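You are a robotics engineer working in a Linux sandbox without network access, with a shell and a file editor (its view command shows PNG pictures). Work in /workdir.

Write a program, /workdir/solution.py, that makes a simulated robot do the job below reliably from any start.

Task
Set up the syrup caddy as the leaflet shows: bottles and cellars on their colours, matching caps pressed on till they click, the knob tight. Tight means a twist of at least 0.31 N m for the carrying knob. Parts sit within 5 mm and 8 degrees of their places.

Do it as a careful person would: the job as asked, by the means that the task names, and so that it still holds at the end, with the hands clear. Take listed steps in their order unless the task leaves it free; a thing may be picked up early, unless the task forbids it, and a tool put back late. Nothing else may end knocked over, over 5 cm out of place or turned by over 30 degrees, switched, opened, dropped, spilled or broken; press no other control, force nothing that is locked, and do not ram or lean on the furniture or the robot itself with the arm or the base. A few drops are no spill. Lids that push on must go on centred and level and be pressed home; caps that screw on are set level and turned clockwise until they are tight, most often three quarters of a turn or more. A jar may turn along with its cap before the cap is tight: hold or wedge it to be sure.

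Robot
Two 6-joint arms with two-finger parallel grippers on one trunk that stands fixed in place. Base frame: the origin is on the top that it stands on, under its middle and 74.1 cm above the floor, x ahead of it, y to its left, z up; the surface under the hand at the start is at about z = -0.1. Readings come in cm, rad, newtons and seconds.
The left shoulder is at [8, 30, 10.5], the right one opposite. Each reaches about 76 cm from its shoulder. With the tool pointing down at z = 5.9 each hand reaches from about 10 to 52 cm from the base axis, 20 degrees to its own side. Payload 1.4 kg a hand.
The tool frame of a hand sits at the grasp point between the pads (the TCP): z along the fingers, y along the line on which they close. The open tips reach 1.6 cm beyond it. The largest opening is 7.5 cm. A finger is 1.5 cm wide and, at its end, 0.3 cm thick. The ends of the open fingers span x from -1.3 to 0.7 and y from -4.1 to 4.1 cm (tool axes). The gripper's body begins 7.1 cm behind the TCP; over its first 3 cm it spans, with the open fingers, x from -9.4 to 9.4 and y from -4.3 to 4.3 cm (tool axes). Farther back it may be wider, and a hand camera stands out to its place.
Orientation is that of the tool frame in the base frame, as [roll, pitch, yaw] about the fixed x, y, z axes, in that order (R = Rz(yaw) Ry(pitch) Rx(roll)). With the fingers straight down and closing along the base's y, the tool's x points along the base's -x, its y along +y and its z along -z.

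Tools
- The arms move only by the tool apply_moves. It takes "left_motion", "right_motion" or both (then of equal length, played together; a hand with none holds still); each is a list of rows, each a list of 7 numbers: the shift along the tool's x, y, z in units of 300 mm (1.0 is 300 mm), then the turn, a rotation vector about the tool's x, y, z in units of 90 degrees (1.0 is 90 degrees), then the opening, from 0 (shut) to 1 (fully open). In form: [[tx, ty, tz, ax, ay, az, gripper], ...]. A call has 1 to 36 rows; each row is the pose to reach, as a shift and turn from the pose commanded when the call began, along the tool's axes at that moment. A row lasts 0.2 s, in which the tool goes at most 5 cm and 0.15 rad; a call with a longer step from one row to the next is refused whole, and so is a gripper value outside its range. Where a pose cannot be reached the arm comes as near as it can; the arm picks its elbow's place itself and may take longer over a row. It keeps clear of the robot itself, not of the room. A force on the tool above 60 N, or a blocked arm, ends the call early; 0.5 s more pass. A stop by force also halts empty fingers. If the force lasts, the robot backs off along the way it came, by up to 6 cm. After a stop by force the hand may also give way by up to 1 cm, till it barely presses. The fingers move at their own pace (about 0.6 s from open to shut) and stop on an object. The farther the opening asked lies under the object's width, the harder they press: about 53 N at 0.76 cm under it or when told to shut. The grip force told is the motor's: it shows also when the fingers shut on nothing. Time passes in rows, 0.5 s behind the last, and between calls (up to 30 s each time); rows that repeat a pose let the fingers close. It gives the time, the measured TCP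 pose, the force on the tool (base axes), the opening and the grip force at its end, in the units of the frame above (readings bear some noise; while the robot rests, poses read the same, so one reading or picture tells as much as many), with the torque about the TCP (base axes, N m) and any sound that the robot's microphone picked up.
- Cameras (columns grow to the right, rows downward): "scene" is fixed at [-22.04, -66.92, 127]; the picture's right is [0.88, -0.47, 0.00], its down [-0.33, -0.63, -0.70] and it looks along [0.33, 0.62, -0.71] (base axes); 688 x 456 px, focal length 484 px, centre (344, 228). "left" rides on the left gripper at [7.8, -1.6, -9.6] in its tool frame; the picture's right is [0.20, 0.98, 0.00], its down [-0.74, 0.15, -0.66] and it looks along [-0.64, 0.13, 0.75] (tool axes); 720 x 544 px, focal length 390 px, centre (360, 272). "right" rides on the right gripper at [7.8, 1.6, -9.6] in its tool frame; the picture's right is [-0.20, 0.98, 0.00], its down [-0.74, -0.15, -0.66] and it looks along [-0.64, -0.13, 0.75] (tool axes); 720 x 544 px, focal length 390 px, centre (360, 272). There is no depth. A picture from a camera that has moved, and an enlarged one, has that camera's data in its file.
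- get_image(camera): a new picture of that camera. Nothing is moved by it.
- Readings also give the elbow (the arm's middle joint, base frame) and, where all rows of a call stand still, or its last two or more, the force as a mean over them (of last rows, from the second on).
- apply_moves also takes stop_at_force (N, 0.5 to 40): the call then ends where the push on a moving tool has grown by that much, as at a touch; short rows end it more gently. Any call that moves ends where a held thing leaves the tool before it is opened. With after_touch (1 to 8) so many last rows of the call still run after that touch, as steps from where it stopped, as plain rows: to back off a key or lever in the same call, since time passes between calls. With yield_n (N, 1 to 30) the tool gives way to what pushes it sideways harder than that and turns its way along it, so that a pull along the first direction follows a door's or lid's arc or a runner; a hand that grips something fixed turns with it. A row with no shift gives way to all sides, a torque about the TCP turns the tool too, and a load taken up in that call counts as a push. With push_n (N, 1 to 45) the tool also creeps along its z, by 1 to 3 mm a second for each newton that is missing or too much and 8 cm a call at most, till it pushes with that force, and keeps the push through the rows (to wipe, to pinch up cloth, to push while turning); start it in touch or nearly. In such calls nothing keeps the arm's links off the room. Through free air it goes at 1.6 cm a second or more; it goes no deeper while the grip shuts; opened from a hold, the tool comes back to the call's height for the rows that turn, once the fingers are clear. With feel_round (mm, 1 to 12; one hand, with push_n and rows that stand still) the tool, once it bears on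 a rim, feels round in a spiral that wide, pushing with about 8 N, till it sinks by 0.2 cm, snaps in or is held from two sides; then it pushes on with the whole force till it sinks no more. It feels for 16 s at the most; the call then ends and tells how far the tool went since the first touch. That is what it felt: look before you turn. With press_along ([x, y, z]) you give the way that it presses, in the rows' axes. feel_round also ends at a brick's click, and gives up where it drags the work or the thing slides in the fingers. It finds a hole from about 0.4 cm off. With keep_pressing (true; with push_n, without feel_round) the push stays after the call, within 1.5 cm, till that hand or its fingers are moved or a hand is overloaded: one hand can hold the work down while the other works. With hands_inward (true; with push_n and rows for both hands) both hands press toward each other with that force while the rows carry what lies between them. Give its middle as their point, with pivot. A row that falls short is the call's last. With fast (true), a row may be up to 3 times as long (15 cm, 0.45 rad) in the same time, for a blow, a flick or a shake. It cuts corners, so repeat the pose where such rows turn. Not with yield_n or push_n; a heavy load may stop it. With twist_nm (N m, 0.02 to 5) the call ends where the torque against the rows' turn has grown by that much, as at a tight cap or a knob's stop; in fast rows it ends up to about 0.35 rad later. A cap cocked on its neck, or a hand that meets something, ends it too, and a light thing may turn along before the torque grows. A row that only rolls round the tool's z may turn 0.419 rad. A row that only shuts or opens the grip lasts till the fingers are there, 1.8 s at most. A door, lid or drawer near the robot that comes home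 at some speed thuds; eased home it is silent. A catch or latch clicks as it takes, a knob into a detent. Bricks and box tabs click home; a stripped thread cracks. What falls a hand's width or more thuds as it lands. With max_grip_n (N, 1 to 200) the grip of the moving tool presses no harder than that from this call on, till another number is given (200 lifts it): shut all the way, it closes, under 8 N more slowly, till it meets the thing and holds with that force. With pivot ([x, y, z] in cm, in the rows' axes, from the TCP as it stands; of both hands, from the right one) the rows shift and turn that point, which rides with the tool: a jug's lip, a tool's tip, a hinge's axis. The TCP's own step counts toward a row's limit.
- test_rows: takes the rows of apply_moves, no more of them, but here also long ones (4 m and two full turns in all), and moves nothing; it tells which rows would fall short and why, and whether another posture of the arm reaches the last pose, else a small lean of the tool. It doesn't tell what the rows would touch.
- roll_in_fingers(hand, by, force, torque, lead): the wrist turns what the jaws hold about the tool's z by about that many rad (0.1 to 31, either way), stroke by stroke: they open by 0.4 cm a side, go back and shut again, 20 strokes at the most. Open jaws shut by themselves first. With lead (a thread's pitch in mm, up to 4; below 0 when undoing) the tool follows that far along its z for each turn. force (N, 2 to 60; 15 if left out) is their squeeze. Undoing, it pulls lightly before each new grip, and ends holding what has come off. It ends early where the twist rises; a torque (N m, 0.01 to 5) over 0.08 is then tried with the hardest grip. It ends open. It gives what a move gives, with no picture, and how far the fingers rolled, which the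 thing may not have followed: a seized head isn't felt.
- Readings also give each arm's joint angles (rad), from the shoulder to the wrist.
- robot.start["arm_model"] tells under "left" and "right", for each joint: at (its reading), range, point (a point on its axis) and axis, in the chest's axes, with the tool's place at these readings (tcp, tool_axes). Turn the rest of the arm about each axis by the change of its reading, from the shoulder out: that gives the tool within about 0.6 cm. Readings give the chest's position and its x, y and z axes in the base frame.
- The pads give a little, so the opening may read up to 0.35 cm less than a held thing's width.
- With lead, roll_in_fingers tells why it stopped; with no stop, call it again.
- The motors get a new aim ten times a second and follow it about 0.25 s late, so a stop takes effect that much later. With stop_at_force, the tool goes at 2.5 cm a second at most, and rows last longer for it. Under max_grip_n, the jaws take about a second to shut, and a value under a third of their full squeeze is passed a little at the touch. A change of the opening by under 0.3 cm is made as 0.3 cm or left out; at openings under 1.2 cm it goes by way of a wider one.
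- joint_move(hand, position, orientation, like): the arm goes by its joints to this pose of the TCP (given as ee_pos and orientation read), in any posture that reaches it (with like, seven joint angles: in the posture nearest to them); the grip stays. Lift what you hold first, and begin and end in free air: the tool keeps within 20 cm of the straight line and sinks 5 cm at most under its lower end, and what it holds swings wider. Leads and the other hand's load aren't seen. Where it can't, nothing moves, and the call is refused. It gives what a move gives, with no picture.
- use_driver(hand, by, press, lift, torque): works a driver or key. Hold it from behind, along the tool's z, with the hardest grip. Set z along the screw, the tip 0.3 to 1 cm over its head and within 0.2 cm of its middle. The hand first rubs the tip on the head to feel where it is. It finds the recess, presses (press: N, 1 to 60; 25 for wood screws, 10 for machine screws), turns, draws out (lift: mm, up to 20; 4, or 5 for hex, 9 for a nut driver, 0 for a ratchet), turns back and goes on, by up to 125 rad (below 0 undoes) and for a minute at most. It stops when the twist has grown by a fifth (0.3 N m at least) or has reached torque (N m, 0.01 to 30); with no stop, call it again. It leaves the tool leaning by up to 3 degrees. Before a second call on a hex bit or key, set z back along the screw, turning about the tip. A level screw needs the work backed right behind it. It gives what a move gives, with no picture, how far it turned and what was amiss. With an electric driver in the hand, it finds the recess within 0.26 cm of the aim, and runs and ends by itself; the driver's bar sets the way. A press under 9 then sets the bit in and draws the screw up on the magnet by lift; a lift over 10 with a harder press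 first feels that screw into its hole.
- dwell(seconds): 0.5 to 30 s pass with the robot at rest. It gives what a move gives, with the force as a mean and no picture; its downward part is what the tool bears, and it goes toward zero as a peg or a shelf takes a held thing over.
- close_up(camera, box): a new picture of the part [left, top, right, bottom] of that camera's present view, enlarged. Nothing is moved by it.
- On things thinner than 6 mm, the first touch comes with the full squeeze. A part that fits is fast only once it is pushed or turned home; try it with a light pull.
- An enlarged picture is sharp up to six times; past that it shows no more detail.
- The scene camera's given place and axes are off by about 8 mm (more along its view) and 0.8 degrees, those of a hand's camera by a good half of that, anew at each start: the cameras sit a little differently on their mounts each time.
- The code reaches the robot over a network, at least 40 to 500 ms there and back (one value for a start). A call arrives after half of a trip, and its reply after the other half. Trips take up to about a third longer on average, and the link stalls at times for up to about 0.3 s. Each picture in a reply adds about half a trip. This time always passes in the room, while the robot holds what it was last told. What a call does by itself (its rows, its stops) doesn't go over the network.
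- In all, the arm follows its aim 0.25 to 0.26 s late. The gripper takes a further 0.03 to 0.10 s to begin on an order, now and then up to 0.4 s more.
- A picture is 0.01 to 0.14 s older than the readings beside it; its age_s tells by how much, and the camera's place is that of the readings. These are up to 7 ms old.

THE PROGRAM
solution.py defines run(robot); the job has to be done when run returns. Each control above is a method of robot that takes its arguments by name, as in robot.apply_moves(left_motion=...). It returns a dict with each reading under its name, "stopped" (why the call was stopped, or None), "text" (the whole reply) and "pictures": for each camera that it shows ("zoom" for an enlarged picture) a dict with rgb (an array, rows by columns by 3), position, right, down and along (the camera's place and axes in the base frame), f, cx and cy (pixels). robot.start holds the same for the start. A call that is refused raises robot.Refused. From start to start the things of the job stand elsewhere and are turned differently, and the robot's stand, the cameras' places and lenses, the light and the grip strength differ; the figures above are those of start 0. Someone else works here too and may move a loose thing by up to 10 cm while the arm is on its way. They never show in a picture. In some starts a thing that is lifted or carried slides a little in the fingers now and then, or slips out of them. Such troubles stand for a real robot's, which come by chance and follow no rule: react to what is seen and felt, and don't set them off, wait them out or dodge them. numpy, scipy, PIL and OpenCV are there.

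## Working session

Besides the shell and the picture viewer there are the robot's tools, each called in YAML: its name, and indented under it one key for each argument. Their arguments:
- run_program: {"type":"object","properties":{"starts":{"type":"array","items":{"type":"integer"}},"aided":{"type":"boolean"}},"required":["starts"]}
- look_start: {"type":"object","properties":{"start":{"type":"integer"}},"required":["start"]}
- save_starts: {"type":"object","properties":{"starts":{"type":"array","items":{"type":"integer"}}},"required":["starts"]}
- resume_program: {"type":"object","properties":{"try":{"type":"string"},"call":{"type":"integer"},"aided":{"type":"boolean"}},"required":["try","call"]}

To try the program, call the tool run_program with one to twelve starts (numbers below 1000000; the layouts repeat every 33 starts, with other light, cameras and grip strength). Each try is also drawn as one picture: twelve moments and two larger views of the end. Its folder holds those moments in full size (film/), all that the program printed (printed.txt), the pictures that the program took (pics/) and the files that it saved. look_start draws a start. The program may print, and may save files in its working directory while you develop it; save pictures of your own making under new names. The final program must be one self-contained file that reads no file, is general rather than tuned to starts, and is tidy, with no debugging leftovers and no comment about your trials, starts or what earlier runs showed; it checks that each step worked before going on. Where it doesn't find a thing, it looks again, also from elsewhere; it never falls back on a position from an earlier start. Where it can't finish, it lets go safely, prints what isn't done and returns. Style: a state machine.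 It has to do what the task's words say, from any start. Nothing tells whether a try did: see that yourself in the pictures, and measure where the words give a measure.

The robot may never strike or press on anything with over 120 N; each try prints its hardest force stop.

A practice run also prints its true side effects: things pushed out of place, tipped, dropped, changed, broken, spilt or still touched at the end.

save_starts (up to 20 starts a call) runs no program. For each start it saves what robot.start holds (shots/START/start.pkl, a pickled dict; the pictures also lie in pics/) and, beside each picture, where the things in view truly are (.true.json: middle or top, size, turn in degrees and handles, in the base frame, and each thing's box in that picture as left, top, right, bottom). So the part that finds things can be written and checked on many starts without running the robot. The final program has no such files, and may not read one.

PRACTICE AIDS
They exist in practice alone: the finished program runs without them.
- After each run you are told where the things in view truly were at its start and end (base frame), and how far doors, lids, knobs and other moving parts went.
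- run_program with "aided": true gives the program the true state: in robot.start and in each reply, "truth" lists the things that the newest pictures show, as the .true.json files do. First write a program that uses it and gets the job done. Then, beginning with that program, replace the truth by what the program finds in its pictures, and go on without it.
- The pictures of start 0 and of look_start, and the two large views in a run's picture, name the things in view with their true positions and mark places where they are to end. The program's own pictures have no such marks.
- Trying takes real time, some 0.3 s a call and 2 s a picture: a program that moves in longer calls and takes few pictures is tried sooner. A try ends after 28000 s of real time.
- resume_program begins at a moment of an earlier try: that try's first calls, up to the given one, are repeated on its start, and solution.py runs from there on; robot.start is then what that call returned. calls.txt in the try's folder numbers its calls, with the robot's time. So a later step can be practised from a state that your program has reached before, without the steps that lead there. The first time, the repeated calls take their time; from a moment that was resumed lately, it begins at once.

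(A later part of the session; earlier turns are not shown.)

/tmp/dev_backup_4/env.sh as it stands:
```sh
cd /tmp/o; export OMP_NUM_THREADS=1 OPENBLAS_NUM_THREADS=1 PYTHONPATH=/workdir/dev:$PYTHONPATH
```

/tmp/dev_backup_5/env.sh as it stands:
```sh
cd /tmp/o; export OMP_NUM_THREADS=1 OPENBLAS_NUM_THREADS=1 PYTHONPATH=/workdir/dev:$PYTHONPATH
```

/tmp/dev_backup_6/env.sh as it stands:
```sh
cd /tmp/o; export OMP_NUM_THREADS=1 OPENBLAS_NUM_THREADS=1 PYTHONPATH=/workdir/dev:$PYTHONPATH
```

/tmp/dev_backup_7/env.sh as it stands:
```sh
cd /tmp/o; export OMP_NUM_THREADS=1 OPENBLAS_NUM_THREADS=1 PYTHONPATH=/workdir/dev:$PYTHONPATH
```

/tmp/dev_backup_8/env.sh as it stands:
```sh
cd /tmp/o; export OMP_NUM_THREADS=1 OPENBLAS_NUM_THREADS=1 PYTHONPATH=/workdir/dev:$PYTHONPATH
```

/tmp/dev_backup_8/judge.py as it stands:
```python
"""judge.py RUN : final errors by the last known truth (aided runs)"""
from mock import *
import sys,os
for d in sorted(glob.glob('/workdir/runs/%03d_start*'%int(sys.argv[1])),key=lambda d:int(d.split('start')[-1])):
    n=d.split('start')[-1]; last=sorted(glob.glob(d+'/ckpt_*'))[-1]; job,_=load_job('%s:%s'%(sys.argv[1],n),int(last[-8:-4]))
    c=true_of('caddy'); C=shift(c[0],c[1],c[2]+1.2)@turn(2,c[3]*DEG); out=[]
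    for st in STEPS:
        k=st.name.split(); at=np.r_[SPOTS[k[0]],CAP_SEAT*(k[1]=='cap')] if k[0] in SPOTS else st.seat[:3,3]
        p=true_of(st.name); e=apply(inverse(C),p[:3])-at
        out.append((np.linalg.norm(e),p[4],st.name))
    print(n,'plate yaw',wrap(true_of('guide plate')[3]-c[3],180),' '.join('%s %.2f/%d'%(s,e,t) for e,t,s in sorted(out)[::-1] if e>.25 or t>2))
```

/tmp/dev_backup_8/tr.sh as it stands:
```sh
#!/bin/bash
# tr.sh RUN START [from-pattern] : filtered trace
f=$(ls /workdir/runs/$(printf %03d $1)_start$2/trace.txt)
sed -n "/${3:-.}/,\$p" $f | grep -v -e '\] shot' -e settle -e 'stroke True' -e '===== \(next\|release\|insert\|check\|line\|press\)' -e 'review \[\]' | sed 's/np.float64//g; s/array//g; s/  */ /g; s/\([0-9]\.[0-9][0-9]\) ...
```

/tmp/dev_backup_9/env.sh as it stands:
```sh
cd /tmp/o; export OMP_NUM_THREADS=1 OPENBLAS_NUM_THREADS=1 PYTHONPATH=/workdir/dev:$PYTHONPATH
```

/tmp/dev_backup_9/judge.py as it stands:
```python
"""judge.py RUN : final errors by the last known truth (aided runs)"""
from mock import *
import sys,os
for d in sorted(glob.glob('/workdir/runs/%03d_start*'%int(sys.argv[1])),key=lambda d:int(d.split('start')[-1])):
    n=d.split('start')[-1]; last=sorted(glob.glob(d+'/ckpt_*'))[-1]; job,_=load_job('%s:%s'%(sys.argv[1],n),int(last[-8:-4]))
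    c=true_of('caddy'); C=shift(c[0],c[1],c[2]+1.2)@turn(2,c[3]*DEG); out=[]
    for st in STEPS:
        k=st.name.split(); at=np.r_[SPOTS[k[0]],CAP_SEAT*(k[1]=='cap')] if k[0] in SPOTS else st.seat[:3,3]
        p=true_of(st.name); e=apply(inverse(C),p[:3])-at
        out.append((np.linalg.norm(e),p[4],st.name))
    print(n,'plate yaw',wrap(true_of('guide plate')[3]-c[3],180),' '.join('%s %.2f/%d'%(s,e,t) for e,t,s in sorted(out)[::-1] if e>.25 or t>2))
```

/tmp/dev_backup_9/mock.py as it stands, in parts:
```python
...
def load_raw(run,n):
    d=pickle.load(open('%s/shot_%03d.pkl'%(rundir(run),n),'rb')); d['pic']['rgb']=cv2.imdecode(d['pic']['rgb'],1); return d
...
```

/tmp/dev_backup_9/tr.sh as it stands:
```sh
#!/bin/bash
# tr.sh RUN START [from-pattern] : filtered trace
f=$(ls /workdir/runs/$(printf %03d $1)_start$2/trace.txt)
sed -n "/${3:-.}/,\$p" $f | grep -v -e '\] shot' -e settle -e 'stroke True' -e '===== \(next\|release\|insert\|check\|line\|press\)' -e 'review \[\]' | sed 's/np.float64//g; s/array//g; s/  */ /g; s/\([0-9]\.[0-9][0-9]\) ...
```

```bash
. /workdir/dev/env.sh; python /workdir/dev/judge.py 50; W=230 /workdir/dev/tr.sh 50 214 "pick yellow cap" | grep -v follow | head -120
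```

```text
198 plate yaw 0.0 
199 plate yaw -1.0 yellow cap 0.38/0 yellow bottle 0.38/0 green cap 0.34/0 green bottle 0.34/0
200 plate yaw 0.0 sign 0.18/3
203 plate yaw -1.0 red cap 0.28/0 red bottle 0.28/0 blue cap 0.25/0 blue bottle 0.25/0
206 plate yaw 0.0 
208 plate yaw 0.0 blue cap 0.29/0 blue bottle 0.29/0 white cellar 0.26/0
209 plate yaw 0.0 green cap 0.28/0 green bottle 0.28/0
211 plate yaw -1.0 sign 0.25/4 green cap 0.25/0 green bottle 0.25/0
213 plate yaw 0.0 blue cap 0.34/0 blue bottle 0.34/0 yellow cap 0.30/0 yellow bottle 0.30/0 black cellar 0.26/0 red cap 0.25/0 red bottle 0.25/0
214 plate yaw 0.0 sign 39.25/0 yellow cap 38.33/12
215 plate yaw -2.0 sign 0.29/4
216 plate yaw 0.0 black cellar 0.26/0 yellow cap 0.25/0 yellow bottle 0.25/0
[596|1267|125] ===== pick yellow cap
[596|1267|127] grasp left rank 0 score -0.77 tilt 8 take -0.50 set -0.23 slide 0.0 False
[599|1278|128] hover (100, 0.92) [ 0.02 -0.01 0.01 0. 0. 0. ]
[601|1281|128] hover (100, 0.86) [ 0.01 -0.01 0.01 -0. -0. -0. ]
[605|1289|128] gripped 3.67 3.80 27.70 [0.59 0.43 0.15]
[606|1291|128] heard ['stopped in row 7 (left hand): the held thing left the tool; the commanded pose is now the measured one']
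[606|1291|128] TROUBLE pick stopped in row 7 (left hand): the held thing left the tool; the commanded pose is now the measured one [ 22.3 40.1 0.4 127. 0. ]
[606|1291|128] ===== recover yellow cap
[608|1294|128] ===== survey yellow cap
[608|1294|128] memory 325.99
[608|1294|128] toppled yellow cap []
[617|1317|131] find yellow cap [(0.92, [22.5, 40.3])]
[617|1317|131] at yellow cap [22.52 40.36 0.44 -0.07] [ 22.3 40.1 0.4 127. 0. ]
[617|1317|131] at green cap [33.88 27.48 0.37 -0.22] [ 33.6 27.3 0.4 120. 0. ]
[617|1317|131] ===== pick green cap
[617|1317|134] grasp left rank 0 score -0.60 tilt 8 take -0.34 set -0.23 slide 0.0 False
[619|1325|134] hover (100, 0.8) [ 0.01 0.02 0. -0. 0. 0. ]
[621|1328|134] hover (100, 0.79) [-0. -0.01 0.01 0. -0. 0. ]
[624|1334|134] gripped 3.63 3.80 28.60 [-0.08 0.08 -0.14]
[627|1340|135] in hand (67, 0.63, ([ 0.02, 0.12, 0. , -0.36, 0.1 , 0. ])) (67, 0.6, ([ 0.02, 0.11, -0. , -0.32, 0.03, -0.02])) [ 32.1 11.1 11.8 171. 0. ]
[627|1340|136] review [('green bottle', 58, 0.33)] 248 0.77
[629|1344|136] in hand (65, 0.63, ([ 0.01, -0. , -0.01, -0.07, 0.05, 0.01])) (66, 0.62, ([ 0.02, -0. , -0.01, -0.1 , -0.04, -0. ])) [ 32.2 11. 11.8 171. 0. ]
[629|1344|137] review [('green bottle', 57, 0.51)] 247 0.80
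[633|1352|137] peck 0 [0. 0.] [ 0.02 -0.03 0.25] [-0.06 0.05 -0.53] [ 1.5 -0.4 -0.3]
[633|1352|137] to spot [-5.54 -3.62]
[634|1354|137] down 0.00 [0.1 0.13 0.15] [ 0.2 -0.5 0.3]
[636|1357|137] press 12 [ 0.06 0.15 -0.06] [0.36 0.01 0.23] [ 0.1 -1. 10.8] 3.61
[637|1359|137] press 20 [-0.02 0.08 -0.18] [ 0.67 0.12 -0.04] [-0.8 0.2 19. ] 3.61
[638|1360|137] press 27 [-0.18 0.11 -0.49] [ 1.02 0.58 -0.27] [-0.5 -0.3 23.5] 3.61
[639|1362|137] press 34 [-0.17 0.26 -0.74] [ 1.59 0.86 -0.07] [ 0.5 -1. 29.5] 3.61
[640|1364|137] heard ['heard: snap']
[640|1364|137] press 42 [-0.16 0.22 -0.92] [ 1.75 0.78 -0.25] [-0.1 0.4 34.8] 3.61
[644|1370|138] check (101, 0.75, 20) [ 0.01 0.08 -0. ] 0.26 [ 32.2 11. 9.6 171. 0. ] [26.58 7.3 0. 6. 0. ]
[644|1370|138] review [('green bottle', 50, 0.29)] 303 0.72
[644|1370|138] ===== pick yellow cap
[644|1370|140] grasp left rank 0 score -0.82 tilt 12 take -0.52 set -0.26 slide 0.0 False
[646|1378|141] hover (100, 0.91) [-0. 0. -0.02 -0. -0. 0. ]
[646|1378|141] review [('black cellar', 34, 0.59), ('white cellar', 31, 0.56)] 213 0.71
[648|1382|141] hover (100, 0.88) [ 0.02 0. -0. -0. 0. 0. ]
[652|1389|141] gripped 3.67 3.80 27.40 [0.57 0.49 0.31]
[655|1397|142] in hand (77, 0.22, ([ 0.14, 0.53, -0.06, 0.85, -0.61, 0.01])) (86, 0.15, ([ 0.02, 0.04, 0.2 , 0.07, -9.73, 0.04])) [ 20.8 4.5 11.7 -154. 1. ]
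[655|1397|142] TROUBLE line_up the yellow cap does not sit in the fingers as it should [ 20.8 4.5 11.7 -154. 1. ]
[655|1397|143] ===== recover yellow cap
[656|1399|143] ===== survey yellow cap
[656|1399|143] memory 325.99
[663|1422|156] find caddy [(0.9, [26.7, 7.6])]
[663|1422|156] assembly [26.7 7.6] 6.69 [26.58 7.3 0. 6. 0. ]
[663|1422|158] at yellow cap None [ 18.2 45. 20. -139. 12. ]
[663|1422|158] at green cap [32.36 11.26 9.58 5.88] [ 32.2 11. 9.6 171. 0. ]
[667|1445|159] in hand (76, 0.2, ([ 0.13, 0.51, -0.08, 0.54, -0.35, -0. ])) (84, 0.15, ([ 0.14, 0.04, -0.05, 0.1 , 0.76, 0.3 ])) [ 20.9 4.5 11.7 -154. 0. ]
[667|1445|159] TROUBLE line_up the yellow cap does not sit in the fingers as it should [ 20.9 4.5 11.7 -154. 0. ]
[667|1445|159] ===== recover yellow cap
[668|1448|159] ===== set_down yellow cap
[668|1448|159] landing 0 2.48 2.48 [22.52 40.33 0.44]
[672|1458|160] ===== pick yellow cap
[672|1458|162] grasp left rank 1 score -1.32 tilt 0 take -0.40 set -0.24 slide 0.0 False
[674|1465|162] hover (101, 0.39) [0. 0. 0. 0. 0. 0.]
[674|1465|162] review [('yellow cap', 101, 0.4)] 0 0
[674|1465|162] TROUBLE pick things are not where they were [ 22.9 40.7 0.2 126. 12. ]
[674|1465|163] ===== recover yellow cap
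[676|1468|163] ===== survey yellow cap
[676|1468|163] memory 325.99
[676|1468|163] toppled yellow cap []
[683|1485|166] find yellow cap [(0.41, [23.2, 41.2]), (0.0, [23.6, 39.6]), (0.09, [23.4, 41.9]), (0.24, [23.1, 41.1]), (0.09, [24.1, 40.9]), (0.39, [23.1, 41.3]), (0.0, [17.2, 52.5]), (0.0, [22.5, 47.9]), (0.4, [23.3, 41.2]), (0.1
[683|1485|166] over yellow cap [(0.0, [0.0, 0.0, 0.0], 0), (0.0, [-0.0, 0.0, 0.5], 0), (0.0, [-0.0, 0.0, 1.0], 0)]
[683|1485|206] toppled yellow cap [(0.37, [23.9, 40.8, 1.6], [-0.9, 0.5, -0.0]), (0.34, [22.5, 41.2, 2.5], [0.7, -0.0, -0.7]), (0.33, [23.1, 39.9, 3.2], [-0.0, 0.7, -0.7]), (0.33, [23.1, 39.9, 3.2], [0.0, 0.7, -0.7]), (0.33, [23.1
[690|1533|211] find yellow cap [(0.54, [23.2, 41.1]), (0.16, [23.5, 40.3]), (0.13, [23.8, 41.2]), (0.07, [23.0, 40.4]), (0.17, [23.1, 41.9]), (0.57, [23.1, 41.2]), (0.0, [22.5, 48.1]), (0.0, [24.7, 55.4]), (0.54, [23.2, 41.2]), (0
[690|1533|212] at yellow cap [23.15 41.14 0.87 0.01] [ 22.9 40.7 0.2 126. 12. ]
[690|1533|212] at green cap [32.35 11.26 9.58 5.89] [ 32.2 11. 9.6 171. 0. ]
[690|1533|212] ===== pick yellow cap
[690|1533|214] grasp left rank 0 score -0.95 tilt 8 take -0.36 set -0.55 slide 0.0 False
[692|1544|214] hover (101, 0.43) [0. 0. 0. 0. 0. 0.]
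[692|1544|214] review [('yellow cap', 101, 0.44)] 0 0
[692|1544|214] TROUBLE pick things are not where they were [ 22.9 40.7 0.2 126. 12. ]
[692|1544|214] ===== recover yellow cap
[694|1547|214] ===== survey yellow cap
[694|1547|214] memory 325.99
[694|1547|214] toppled yellow cap []
[701|1567|218] find yellow cap [(0.34, [23.2, 41.2]), (0.0, [24.0, 39.7]), (0.1, [22.6, 40.6]), (0.09, [24.1, 41.5]), (0.0, [21.8, 41.6]), (0.13, [23.4, 41.6]), (0.0, [17.4, 52.7]), (0.0, [23.8, 54.4]), (0.28, [23.3, 41.2]), (0.0,
[701|1567|218] over yellow cap [(0.0, [0.0, 0.0, 0.0], 0), (0.0, [-0.0, 0.0, 0.5], 0), (0.0, [-0.0, 0.0, 1.0], 0)]
[701|1567|257] toppled yellow cap [(0.4, [22.4, 40.3, 3.0], [0.4, 0.5, -0.7]), (0.39, [23.4, 40.9, 2.3], [-0.3, 0.3, -0.9]), (0.39, [22.4, 40.3, 3.0], [0.5, 0.5, -0.7]), (0.37, [22.4, 40.3, 3.1], [0.4, 0.6, -0.7]), (0.37, [23.5, 4
[709|1619|262] find yellow cap [(0.44, [23.2, 41.1]), (0.12, [23.4, 40.4]), (0.21, [23.0, 40.8]), (0.07, [24.3, 41.6]), (0.2, [23.4, 41.5]), (0.15, [22.6, 41.5]), (0.0, [17.4, 52.8]), (0.0, [22.5, 47.9]), (0.39, [23.1, 41.2]), (0.
[709|1619|262] over yellow cap [(0.0, [0.0, 0.0, -0.0], 0), (0.0, [-0.0, 0.0, 0.5], 0), (0.0, [-0.0, 0.0, 1.0], 0)]
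[709|1619|327] toppled yellow cap [(0.33, [23.6, 40.0, 3.0], [-0.3, 0.6, -0.7]), (0.33, [22.6, 41.9, 2.1], [0.4, -0.9, 0.3]), (0.31, [23.6, 40.1, 2.9], [-0.4, 0.6, -0.7]), (0.3, [23.6, 40.0, 3.0], [-0.3, 0.7, -0.7]), (0.3, [23.6, 
[716|1666|333] find yellow cap [(0.44, [23.1, 41.1]), (0.12, [23.4, 40.4]), (0.21, [23.0, 40.8]), (0.07, [24.3, 41.5]), (0.19, [23.4, 41.5]), (0.17, [22.6, 41.4]), (0.0, [17.4, 52.8]), (0.0, [58.0, 13.2]), (0.39, [23.1, 41.2]), (0
[716|1666|333] over yellow cap [(0.0, [0.0, -0.0, -0.0], 0), (0.0, [-0.0, 0.0, 0.5], 0), (0.0, [-0.0, 0.0, 1.0], 0)]
[716|1666|401] toppled yellow cap [(0.0, [4.7, 34.8, 2.4], [0.3, -1.0, 0.0]), (0.0, [26.4, 11.9, 2.9], [-0.2, 0.7, -0.6]), (0.0, [38.6, 45.3, 2.3], [-0.2, 0.9, 0.2]), (0.0, [43.8, 25.6, 2.8], [0.4, -0.6, -0.7]), (0.0, [43.4, 22.7,
[724|1719|409] find yellow cap [(0.51, [23.1, 41.1]), (0.13, [23.5, 40.4]), (0.17, [23.0, 40.7]), (0.0, [54.9, 2.5]), (0.09, [24.1, 41.3]), (0.2, [23.4, 41.5]), (0.11, [22.5, 41.8]), (0.0, [55.9, -2.6]), (0.46, [23.1, 41.2]), (0.2
[724|1719|409] over yellow cap [(0.0, [0.0, -0.0, 0.0], 0), (0.0, [-0.0, 0.0, 0.5], 0), (0.0, [-0.0, 0.0, 1.0], 0)]
[724|1719|485] toppled yellow cap [(0.33, [23.4, 40.3, 2.5], [-0.3, 0.7, -0.7]), (0.33, [22.6, 40.7, 2.4], [0.6, 0.3, -0.7]), (0.3, [23.6, 40.7, 2.4], [-0.7, 0.3, -0.6]), (0.3, [23.6, 41.2, 2.3], [-0.7, -0.2, -0.7]), (0.3, [22.7, 
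[724|1719|485] at yellow cap None [ 22.9 40.7 0.2 126. 12. ]
[724|1719|485] at green cap [32.39 11.21 9.6 6.01] [ 32.2 11. 9.6 171. 0. ]
[724|1719|485] ===== pick yellow cap
[724|1719|485] TROUBLE pick the yellow cap was not found [ 22.9 40.7 0.2 126. 12. ]
[724|1719|485] ===== recover yellow cap
[724|1719|485] ===== survey yellow cap
[724|1719|485] memory 342.19
[724|1719|485] toppled yellow cap []
[730|1765|488] find yellow cap [(0.37, [23.2, 41.2]), (0.09, [23.5, 40.4]), (0.0, [24.7, 41.3]), (0.08, [23.0, 40.4]), (0.11, [23.3, 41.7]), (0.0, [17.4, 52.7]), (0.16, [22.7, 41.3]), (0.0, [23.6, 57.9]), (0.36, [23.2, 41.4]), (0.
[730|1765|488] over yellow cap [(0.0, [0.0, -0.0, 0.0], 0), (0.0, [-0.0, 0.0, 0.5], 0), (0.0, [-0.0, 0.0, 1.0], 0)]
[730|1765|531] toppled yellow cap [(0.47, [23.1, 40.9, 2.6], [-0.2, 0.3, -0.9]), (0.45, [23.1, 41.0, 2.6], [-0.3, 0.3, -0.9]), (0.35, [23.1, 40.2, 3.2], [0.0, 0.6, -0.8]), (0.35, [23.0, 40.2, 3.2], [0.0, 0.6, -0.8]), (0.35, [22.4,
[737|1819|537] find yellow cap [(0.43, [23.2, 41.2]), (0.16, [23.2, 40.5]), (0.12, [23.9, 41.4]), (0.14, [22.9, 40.3]), (0.2, [23.3, 41.6]), (0.16, [22.7, 41.3]), (0.0, [17.4, 52.7]), (0.0, [25.2, 40.4]), (0.41, [23.2, 41.3]), (0.
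[737|1819|537] over yellow cap [(0.0, [0.0, -0.0, 0.0], 0), (0.0, [-0.0, 0.0, 0.5], 0), (0.0, [-0.0, 0.0, 1.0], 0)]
[737|1819|619] toppled yellow cap [(0.38, [22.4, 40.8, 2.8], [0.6, 0.3, -0.8]), (0.37, [22.5, 40.4, 2.8], [0.4, 0.6, -0.7]), (0.36, [22.4, 40.5, 2.9], [0.5, 0.4, -0.8]), (0.36, [22.4, 40.4, 2.9], [0.5, 0.5, -0.7]), (0.35, [22.4, 4
[743|1865|627] find yellow cap [(0.42, [23.1, 41.2]), (0.15, [23.2, 40.5]), (0.1, [23.9, 41.3]), (0.16, [22.9, 40.4]), (0.16, [22.7, 41.3]), (0.26, [23.1, 41.5]), (0.0, [59.5, 18.3]), (0.0, [58.3, 19.3]), (0.41, [23.2, 41.3]), (0.
[743|1865|627] over yellow cap [(0.0, [0.0, 0.0, 0.0], 0), (0.0, [-0.0, 0.0, 0.5], 0), (0.0, [-0.0, 0.0, 1.0], 0)]
[743|1865|710] toppled yellow cap [(0.0, [3.9, 30.7, 2.3], [-0.1, -1.0, -0.0]), (0.0, [7.6, 19.6, 2.2], [-0.0, -1.0, 0.2]), (0.0, [2.9, 23.3, 2.9], [0.6, -0.0, -0.8]), (0.0, [10.9, 29.0, 2.9], [0.7, 0.0, -0.7]), (0.0, [10.8, 28.8,
[750|1915|717] find yellow cap [(0.43, [23.1, 41.2]), (0.16, [23.2, 40.5]), (0.14, [24.0, 41.6]), (0.15, [22.9, 40.2]), (0.0, [28.7, -3.3]), (0.18, [23.3, 41.7]), (0.13, [22.6, 41.2]), (0.0, [37.8, 8.5]), (0.41, [23.2, 41.3]), (0.
[750|1915|717] over yellow cap [(0.0, [0.0, 0.0, 0.0], 0), (0.0, [0.0, -0.0, 0.5], 0), (0.0, [0.0, -0.0, 1.0], 0)]
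[750|1915|789] toppled yellow cap [(0.4, [22.4, 40.2, 2.9], [0.5, 0.6, -0.7]), (0.37, [22.4, 40.4, 2.7], [0.6, 0.5, -0.7]), (0.37, [22.4, 40.2, 2.9], [0.4, 0.6, -0.7]), (0.36, [23.5, 41.5, 1.9], [-0.7, -0.7, -0.0]), (0.36, [22.5, 
[750|1915|789] at yellow cap None [ 22.9 40.7 0.2 126. 12. ]
[750|1915|789] at green cap [32.4 11.2 9.6 6.08] [ 32.2 11. 9.6 171. 0. ]
[750|1915|789] ===== pick yellow cap
[750|1915|789] TROUBLE pick the yellow cap was not found [ 22.9 40.7 0.2 126. 12. ]
[750|1915|789] ===== recover yellow cap
[750|1915|790] ===== survey yellow cap
[750|1915|790] memory 342.19
[750|1915|790] toppled yellow cap []
[757|1964|793] find yellow cap [(0.36, [23.2, 41.1]), (0.07, [23.5, 40.3]), (0.07, [24.2, 41.6]), (0.0, [21.9, 40.4]), (0.0, [23.3, 42.6]), (0.0, [24.8, 40.3]), (0.0, [21.9, 42.0]), (0.0, [23.1, 58.6]), (0.37, [23.2, 41.1]), (0.13
[757|1964|793] over yellow cap [(0.0, [0.0, 0.0, 0.0], 0), (0.0, [0.0, -0.0, 0.5], 0), (0.0, [0.0, -0.0, 1.0], 0)]
```

```bash
. /workdir/dev/env.sh; f=/workdir/runs/050_start214/trace.txt; sed -n '/^\[596|/,/^\[606|/p;/^\[646|/,/^\[655|/p' $f | grep -v -e follow -e review | cut -c1-180; grep -n "^\[674|" $f | head -3
```

```text
[596|1267|124] shot 98 left
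[596|1267|125] check (73, 0.7534246575342466, 16) [-0.02  0.02  0.  ] 0.25 [  32.9    4.9    9.6 -109.     0. ] [26.58  7.3   0.    6.    0.  ]
[596|1267|125] ===== next_step red cap
[596|1267|125] ===== pick yellow cap
[596|1267|127] grasp left rank 0 score -0.77 tilt 8 take -0.50 set -0.23 slide 0.0 False
[599|1278|128] shot 99 left
[599|1278|128] hover (100, 0.92) [ 0.02 -0.01  0.01  0.    0.    0.  ]
[601|1281|128] shot 100 left
[601|1281|128] hover (100, 0.86) [ 0.01 -0.01  0.01 -0.   -0.   -0.  ]
[602|1283|128]    settle [0.01 0.07 0.25] [-0.06  0.32  0.38 -0.55  0.    0.13]
[603|1285|128]    settle [0.1  0.   0.24] [-0.12  0.38  0.9  -0.99 -0.29 -0.41]
[605|1289|128] gripped 3.67 3.80 27.70 [0.59 0.43 0.15]
[606|1291|128]    heard ['stopped in row 7 (left hand): the held thing left the tool; the commanded pose is now the measured one']
[646|1378|141] shot 109 left
[646|1378|141] hover (100, 0.91) [-0.    0.   -0.02 -0.   -0.    0.  ]
[648|1382|141] shot 110 left
[648|1382|141] hover (100, 0.88) [ 0.02  0.   -0.   -0.    0.    0.  ]
[649|1384|141]    settle [0.04 0.03 0.4 ] [ 0.32  0.63  0.52 -0.72  0.42  0.36]
[650|1386|141]    settle [-0.    0.1   0.39] [-0.26  1.12  1.14 -1.66 -0.04 -0.09]
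[652|1389|141] gripped 3.67 3.80 27.40 [0.57 0.49 0.31]
[653|1392|141] ===== line_up yellow cap
[655|1397|142] shot 111 left
742:[674|1465|162] shot 116 left
743:[674|1465|162] hover (101, 0.39603960396039606) [0. 0. 0. 0. 0. 0.]
744:[674|1465|162] review [('yellow cap', 101, 0.4)] 0 0
```

```bash
. /workdir/dev/env.sh; python - <<'E'
from mock import *
ims=[load_raw('50:214',n)['pic']['rgb'][...,::-1] for n in (100,111,116,117)]
cv2.imwrite('v1.png',np.vstack([np.hstack(ims[:2]),np.hstack(ims[2:])]))
E
```

```text
(no output)
```

View /tmp/o/v1.png

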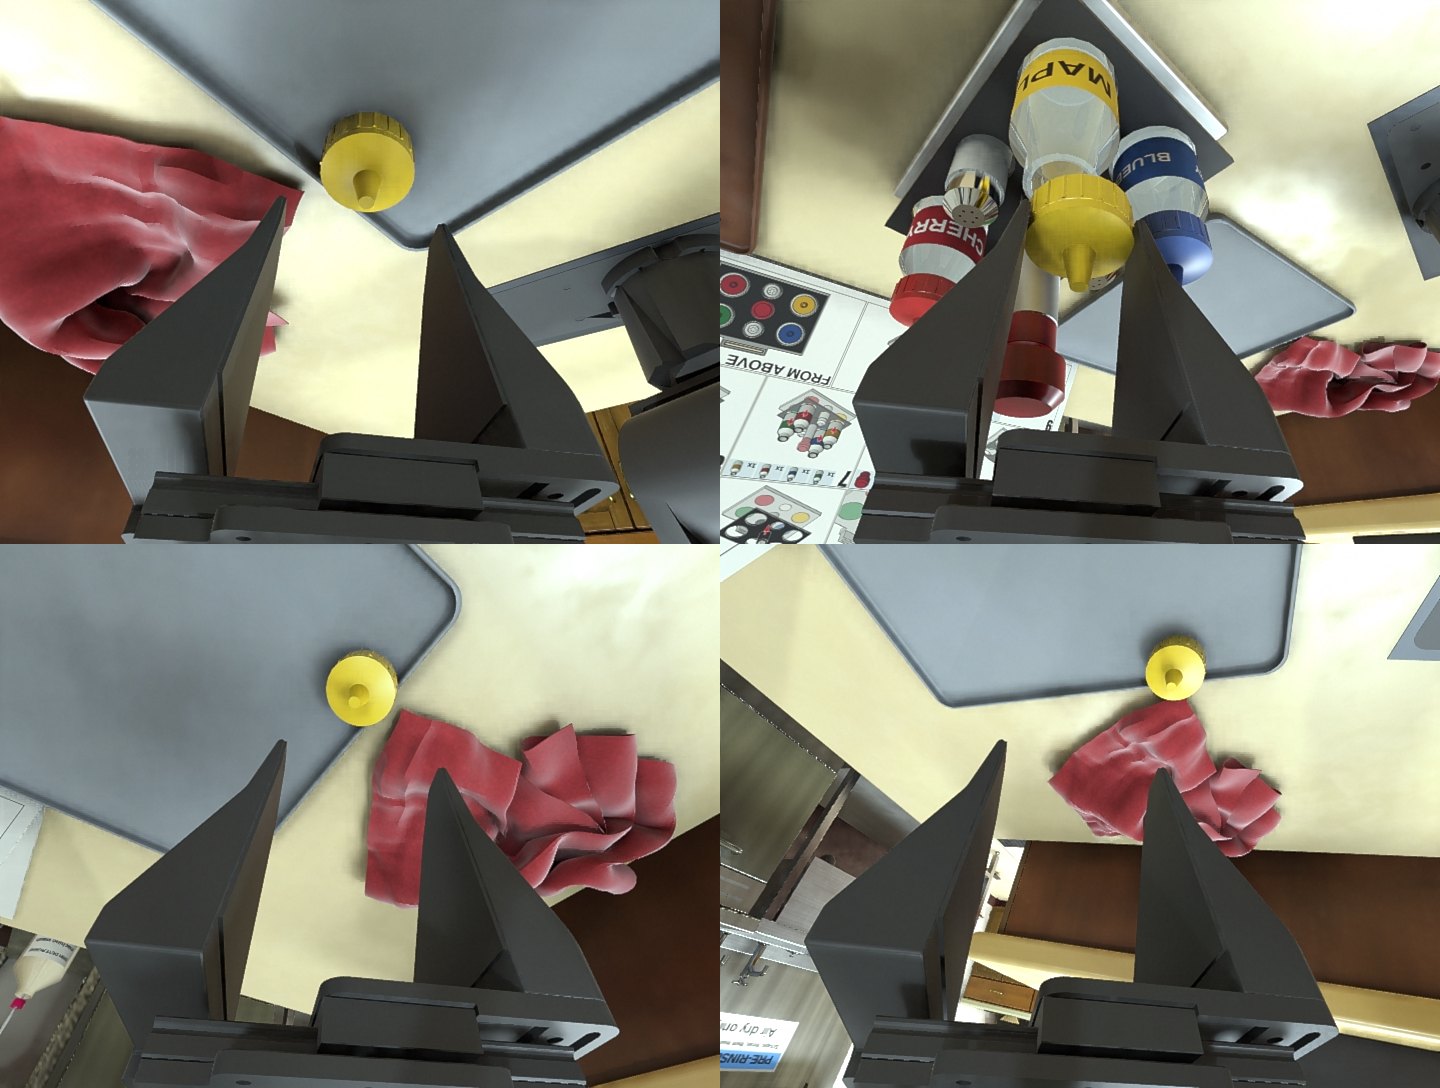

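```bash
cd /workdir/runs; grep -H "TROUBLE" 0{37,41,46,50}_*/trace.txt | sed 's/trace.txt//; s/  */ /g; s/; the commanded pose is now the measured one//' | grep -v "start214\|start168\|start100\|start114\|start150" | cut -c1-170; echo; grep -H "gripped" 0{37,41,46,50}_*/trace.txt | sed 's/[][]/ /g' | awk '{m=sqrt($7*$7+$8*$8); if (m>0.3 || $9>0.1) print}'
```

```text
037_start105/:[71|222|53] TROUBLE pick things are not where they were [ 38.1 -13.5 0.3 23. 0. ]
037_start106/:[489|1090|95] TROUBLE insert the red bottle does not go in [ 13.6 -10.1 3.5 -126. 2. ]
037_start108/:[507|955|106] TROUBLE pick the fingers did not get the blue cap [24.4 19.6 -0.6 78. 2. ]
037_start117/:[59|176|43] TROUBLE pick things are not where they were [ 22.2 -50.3 0.2 14. 0. ]
037_start117/:[454|910|100] TROUBLE line_up the right arm fell short [ 22.4 -27.3 17.5 -102. 22. ]
037_start118/:[64|209|44] TROUBLE pick stopped in row 7 (right hand): the held thing left the tool [ 30. -21.6 -0.5 -111. 0. ]
041_start132/:[166|357|53] TROUBLE pick things are not where they were [ 31.1 -23.7 0.3 -91. 0. ]
041_start133/:[571|1089|122] TROUBLE pick stopped in row 7 (left hand): the held thing left the tool [ 18.5 28.5 0.3 114. 5. ]
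041_start133/:[589|1124|129] TROUBLE line_up stopped in row 1 (left hand): the held thing left the tool [ 21.7 32.3 -1.1 129. 133. ]
041_start133/:[615|1209|192] TROUBLE pick things are not where they were [ 22.9 24.1 -1.1 -24. 132. ]
041_start133/:[699|1398|287] TROUBLE check the caddy is not where it was [21.8 13.5 1.2 -4. 0. ]
041_start137/:[486|937|87] TROUBLE pick things are not where they were [ 20.4 30.2 -0.4 -62. 0. ]
041_start137/:[501|975|93] TROUBLE pick the fingers did not get the blue cap [ 11.9 42.3 -0.4 -88. 1. ]
041_start137/:[512|1004|102] TROUBLE pick things are not where they were [ 17.2 24.4 -0.4 -70. 0. ]
041_start137/:[575|1128|124] TROUBLE pick the fingers did not get the blue cap [ 11.9 42.2 -0.4 -88. 1. ]
041_start137/:[586|1155|132] TROUBLE pick things are not where they were [ 17.1 24.3 -0.4 -70. 0. ]
041_start140/:[459|874|76] TROUBLE line_up row 3 steps farther than a row can; nothing moved [ 45.3 7.9 4.6 -148. 6. ]
041_start140/:[463|881|77] TROUBLE line_up something is in the left hand's way [ 47.9 6.1 3.7 -149. 6. ]
041_start140/:[478|934|90] TROUBLE line_up something is in the left hand's way [ 47. 6.5 4.1 -149. 4. ]
041_start140/:[489|955|92] TROUBLE pick stopped in row 5 (left hand): the held thing left the tool [ 43.8 27.1 0.1 -75. 0. ]
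041_start142/:[342|680|59] TROUBLE screw the fingers did not get the knob [ 25.3 4.4 12.3 -34. 0. ]
041_start142/:[543|1038|106] TROUBLE pick things are not where they were [ 39.5 26. -0.5 -87. 0. ]
041_start142/:[633|1202|133] TROUBLE pick something is in the right hand's way [ 25.8 -24.6 -0.5 -89. 0. ]
041_start142/:[642|1218|135] TROUBLE pick something is in the right hand's way [ 25.8 -24.6 -0.5 -89. 0. ]
041_start142/:[650|1229|136] TROUBLE pick something is in the right hand's way [ 25.8 -24.6 -0.5 -89. 0. ]
041_start142/:[658|1243|138] TROUBLE pick something is in the right hand's way [ 25.8 -24.6 -0.5 -89. 0. ]
041_start142/:[666|1256|139] TROUBLE pick something is in the right hand's way [ 25.8 -24.6 -0.5 -89. 0. ]
041_start142/:[674|1268|141] TROUBLE pick something is in the right hand's way [ 25.8 -24.6 -0.5 -89. 0. ]
041_start142/:[683|1285|143] TROUBLE pick something is in the right hand's way [ 25.8 -24.6 -0.5 -89. 0. ]
041_start142/:[689|1294|144] TROUBLE pick things are not where they were [ 26.1 -24.6 -0.5 -89. 6. ]
041_start142/:[696|1315|146] TROUBLE survey the right arm fell short [ 26.1 -24.6 -0.5 -89. 6. ]
041_start147/:[624|1339|125] TROUBLE insert the sign jams on its way in [ 43.6 7.3 2. -77. 2. ]
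041_start151/:[58|169|39] TROUBLE pick things are not where they were [ 25.1 -17.8 -0.5 -109. 0. ]
046_start169/:[88|240|71] TROUBLE pick stopped in row 6 (right hand): the held thing left the tool [ 43.4 -32.6 1.1 -84. 0. ]
046_start170/:[579|1344|161] TROUBLE pick things are not where they were [ 17.1 24.5 -0.4 -70. 0. ]
046_start171/:[594|1111|150] TROUBLE pick things are not where they were [ 36.9 28.4 0.3 -83. 0. ]
046_start175/:[523|1049|140] TROUBLE pick things are not where they were [ 39.2 26.1 -0.5 -71. 0. ]
046_start177/:[86|262|73] TROUBLE pick stopped in row 5 (right hand): the held thing left the tool [ 44.2 -20.5 1.2 -92. 0. ]
046_start177/:[492|1122|130] TROUBLE pick stopped in row 5 (left hand): the held thing left the tool [ 48.5 28.4 0.3 -88. 0. ]
046_start183/:[483|1058|127] TROUBLE line_up the right arm fell short [ 19.5 -22.2 20.4 -139. 20. ]
046_start184/:[467|991|114] TROUBLE pick the fingers did not get the blue bottle [ 49.1 21.2 -0.5 -96. 0. ]
046_start184/:[675|1419|176] TROUBLE insert the sign does not go in [ 36.2 -9.2 1.7 179. 7. ]
050_start198/:[674|1207|138] TROUBLE insert the sign does not go in [22.4 7.9 2.5 27. 7. ]
050_start200/:[652|1355|135] TROUBLE insert the sign does not go in [ 31. 15.8 1.9 -171. 7. ]
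050_start203/:[165|354|81] TROUBLE pick the fingers did not get the knob [ 39.2 -14.2 -0.4 26. 0. ]
050_start203/:[553|1026|121] TROUBLE insert the yellow bottle does not go in [ 26.4 17. 2.9 -32. 1. ]
050_start206/:[136|326|64] TROUBLE pick stopped in row 7 (left hand): the held thing left the tool [ 28.6 35.8 -0.4 -93. 90. ]
050_start206/:[148|378|120] TROUBLE pick things are not where they were [ 28.6 36.4 -0.6 -93. 90. ]
050_start206/:[713|1434|245] TROUBLE insert the sign jams on its way in [ 35.5 16. 2.3 -158. 1. ]
050_start208/:[455|842|87] TROUBLE line_up stopped in row 3 (left hand): the held thing left the tool [ 35.2 30.2 -0.7 -26. 11. ]
050_start211/:[636|1191|146] TROUBLE insert the sign jams on its way in [ 39.7 -2.9 1.8 -100. 7. ]
050_start211/:[647|1211|148] TROUBLE insert the sign jams on its way in [ 39.7 -2.8 1.3 -101. 6. ]
050_start211/:[679|1302|178] TROUBLE check the sign is not on its seat [ 39.6 -3.8 0.4 -102. 15. ]
050_start215/:[171|349|72] TROUBLE pick things are not where they were [ 29.3 -21.9 -0.3 -93. 0. ]
050_start216/:[479|872|86] TROUBLE insert the green bottle does not go in [ 22. -29.5 3.1 -80. 14. ]

037_start103/trace.txt: 416|788|81  gripped 4.36 4.60 27.30  0.01 0.24 0.33 
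037_start105/trace.txt: 97|297|62  gripped 2.52 2.60 26.40  0.36 0.04 0.18 
037_start105/trace.txt: 186|452|78  gripped 2.47 2.60 26.70  0.02 0.04 0.23 
037_start106/trace.txt: 451|1017|92  gripped 2.74 2.95 26.90   0.19 -0.1   0.15 
037_start106/trace.txt: 558|1230|110  gripped 3.70 3.80 27.30   0.02 -0.03  0.27 
037_start106/trace.txt: 580|1276|118  gripped 3.62 3.80 27.20  -0.14  0.17  0.5  
037_start108/trace.txt: 61|179|46  gripped 2.45 2.60 29.40  -0.06 -0.04  0.12 
037_start113/trace.txt: 485|990|108  gripped 2.81 2.95 30.00  -0.22  0.17  0.34 
037_start116/trace.txt: 59|177|45  gripped 2.48 2.60 26.40  0.03 0.02 0.29 
037_start116/trace.txt: 521|1012|110  gripped 3.71 3.80 31.30   0.07 -0.02  0.12 
037_start117/trace.txt: 416|830|82  gripped 4.39 4.60 30.60  -0.   -0.04  0.11 
037_start117/trace.txt: 451|894|91  gripped 2.75 2.95 29.90  -0.1  -0.02  0.24 
037_start118/trace.txt: 63|207|44  gripped 2.46 2.60 29.90  -0.1   0.01  0.13 
037_start118/trace.txt: 125|338|58  gripped 2.91 3.00 29.60  -0.05  0.02  0.3  
037_start118/trace.txt: 168|421|66  gripped 2.52 2.60 28.60   0.02 -0.03  0.27 
037_start118/trace.txt: 460|1036|89  gripped 2.79 2.95 26.30   0.14 -0.11  0.12 
041_start132/trace.txt: 148|328|50  gripped 2.52 2.60 31.60  -0.06 -0.08  0.15 
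041_start132/trace.txt: 496|987|82  gripped 4.47 4.60 26.40   0.02 -0.09  0.15 
041_start133/trace.txt: 176|378|68  gripped 3.48 3.60 29.10   0.01 -0.03  0.11 
041_start133/trace.txt: 676|1355|279  gripped 0.33 0.40 30.60  -0.13  0.08  0.17 
041_start134/trace.txt: 63|191|40  gripped 2.52 2.60 29.80  -0.07  0.03  0.38 
041_start137/trace.txt: 529|1044|110  gripped 3.68 3.80 25.80  -0.41  0.15  0.18 
041_start137/trace.txt: 552|1082|118  gripped 3.72 3.80 25.60  -0.04 -0.03  0.11 
041_start137/trace.txt: 622|1226|150  gripped 3.63 3.80 25.90  0.   0.02 0.12 
041_start140/trace.txt: 64|179|40  gripped 2.49 2.60 29.40   0.01 -0.02  0.21 
041_start142/trace.txt: 61|178|40  gripped 2.48 2.60 27.60  -0.06  0.05  0.34 
041_start142/trace.txt: 143|315|53  gripped 2.51 2.60 27.30  -0.04  0.01  0.15 
041_start142/trace.txt: 357|714|66  gripped 3.50 3.60 29.10  -0.07  0.04  0.12 
041_start145/trace.txt: 411|787|71  gripped 4.52 4.60 28.00  0.08 0.16 0.12 
041_start145/trace.txt: 514|965|100  gripped 3.72 3.80 26.10  -0.07  0.16  0.17 
041_start145/trace.txt: 565|1056|113  gripped 0.32 0.40 29.40  -0.    0.06  0.11 
041_start148/trace.txt: 61|172|38  gripped 2.49 2.60 27.30   0.04 -0.13  0.21 
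041_start148/trace.txt: 592|1102|105  gripped 3.63 3.80 28.10  0.55 0.43 0.17 
041_start151/trace.txt: 159|352|59  gripped 2.49 2.60 29.10   0.01 -0.01  0.13 
046_start169/trace.txt: 492|972|134  gripped 2.79 2.95 28.20  -0.24  0.16  0.22 
046_start170/trace.txt: 101|289|81  gripped 2.89 3.00 32.00  0.05 0.07 0.12 
046_start170/trace.txt: 620|1442|178  gripped 3.65 3.80 31.20  -0.32 -0.03 -0.02 
046_start174/trace.txt: 462|1032|126  gripped 4.54 4.60 28.10  -0.13  0.3  -0.34 
046_start177/trace.txt: 491|1120|130  gripped 4.50 4.60 26.50  -0.13 -0.03  0.14 
046_start177/trace.txt: 507|1160|136  gripped 2.81 2.95 25.90  -0.03  0.12  0.17 
046_start183/trace.txt: 82|243|67  gripped 2.49 2.60 30.10  -0.12 -0.09  0.17 
046_start183/trace.txt: 441|960|110  gripped 4.38 4.60 31.30  -0.16 -0.06  0.15 
046_start183/trace.txt: 480|1045|123  gripped 2.70 2.95 30.30  -0.01  0.09  0.23 
046_start184/trace.txt: 61|190|62  gripped 2.50 2.60 28.70  -0.   -0.01  0.19 
046_start184/trace.txt: 163|388|88  gripped 3.39 3.60 28.10  0.05 0.04 0.11 
050_start199/trace.txt: 104|245|61  gripped 2.81 2.85 28.20  -0.02 -0.04  0.15 
050_start199/trace.txt: 452|848|92  gripped 4.52 4.60 28.20  -0.07  0.11  0.13 
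050_start203/trace.txt: 681|1242|154  gripped 3.65 3.80 25.80  -0.51  0.38  0.26 
050_start206/trace.txt: 204|515|165  gripped 2.53 2.60 26.80  0.04 0.01 0.16 
050_start209/trace.txt: 148|319|65  gripped 2.47 2.60 28.60  0.08 0.06 0.13 
050_start209/trace.txt: 643|1140|134  gripped 0.34 0.40 31.00  -0.01 -0.08  0.12 
050_start211/trace.txt: 544|1018|119  gripped 3.63 3.80 27.60   0.08  0.31 -0.15 
050_start214/trace.txt: 605|1289|128  gripped 3.67 3.80 27.70  0.59 0.43 0.15 
050_start214/trace.txt: 652|1389|141  gripped 3.67 3.80 27.40  0.57 0.49 0.31 
050_start216/trace.txt: 164|345|65  gripped 3.50 3.60 26.40  -0.04  0.01  0.12 
050_start216/trace.txt: 501|918|94  gripped 4.37 4.60 31.40  -0.26  0.02  0.16 
050_start216/trace.txt: 527|960|99  gripped 2.74 2.95 29.70  0.2  0.04 0.19 
```

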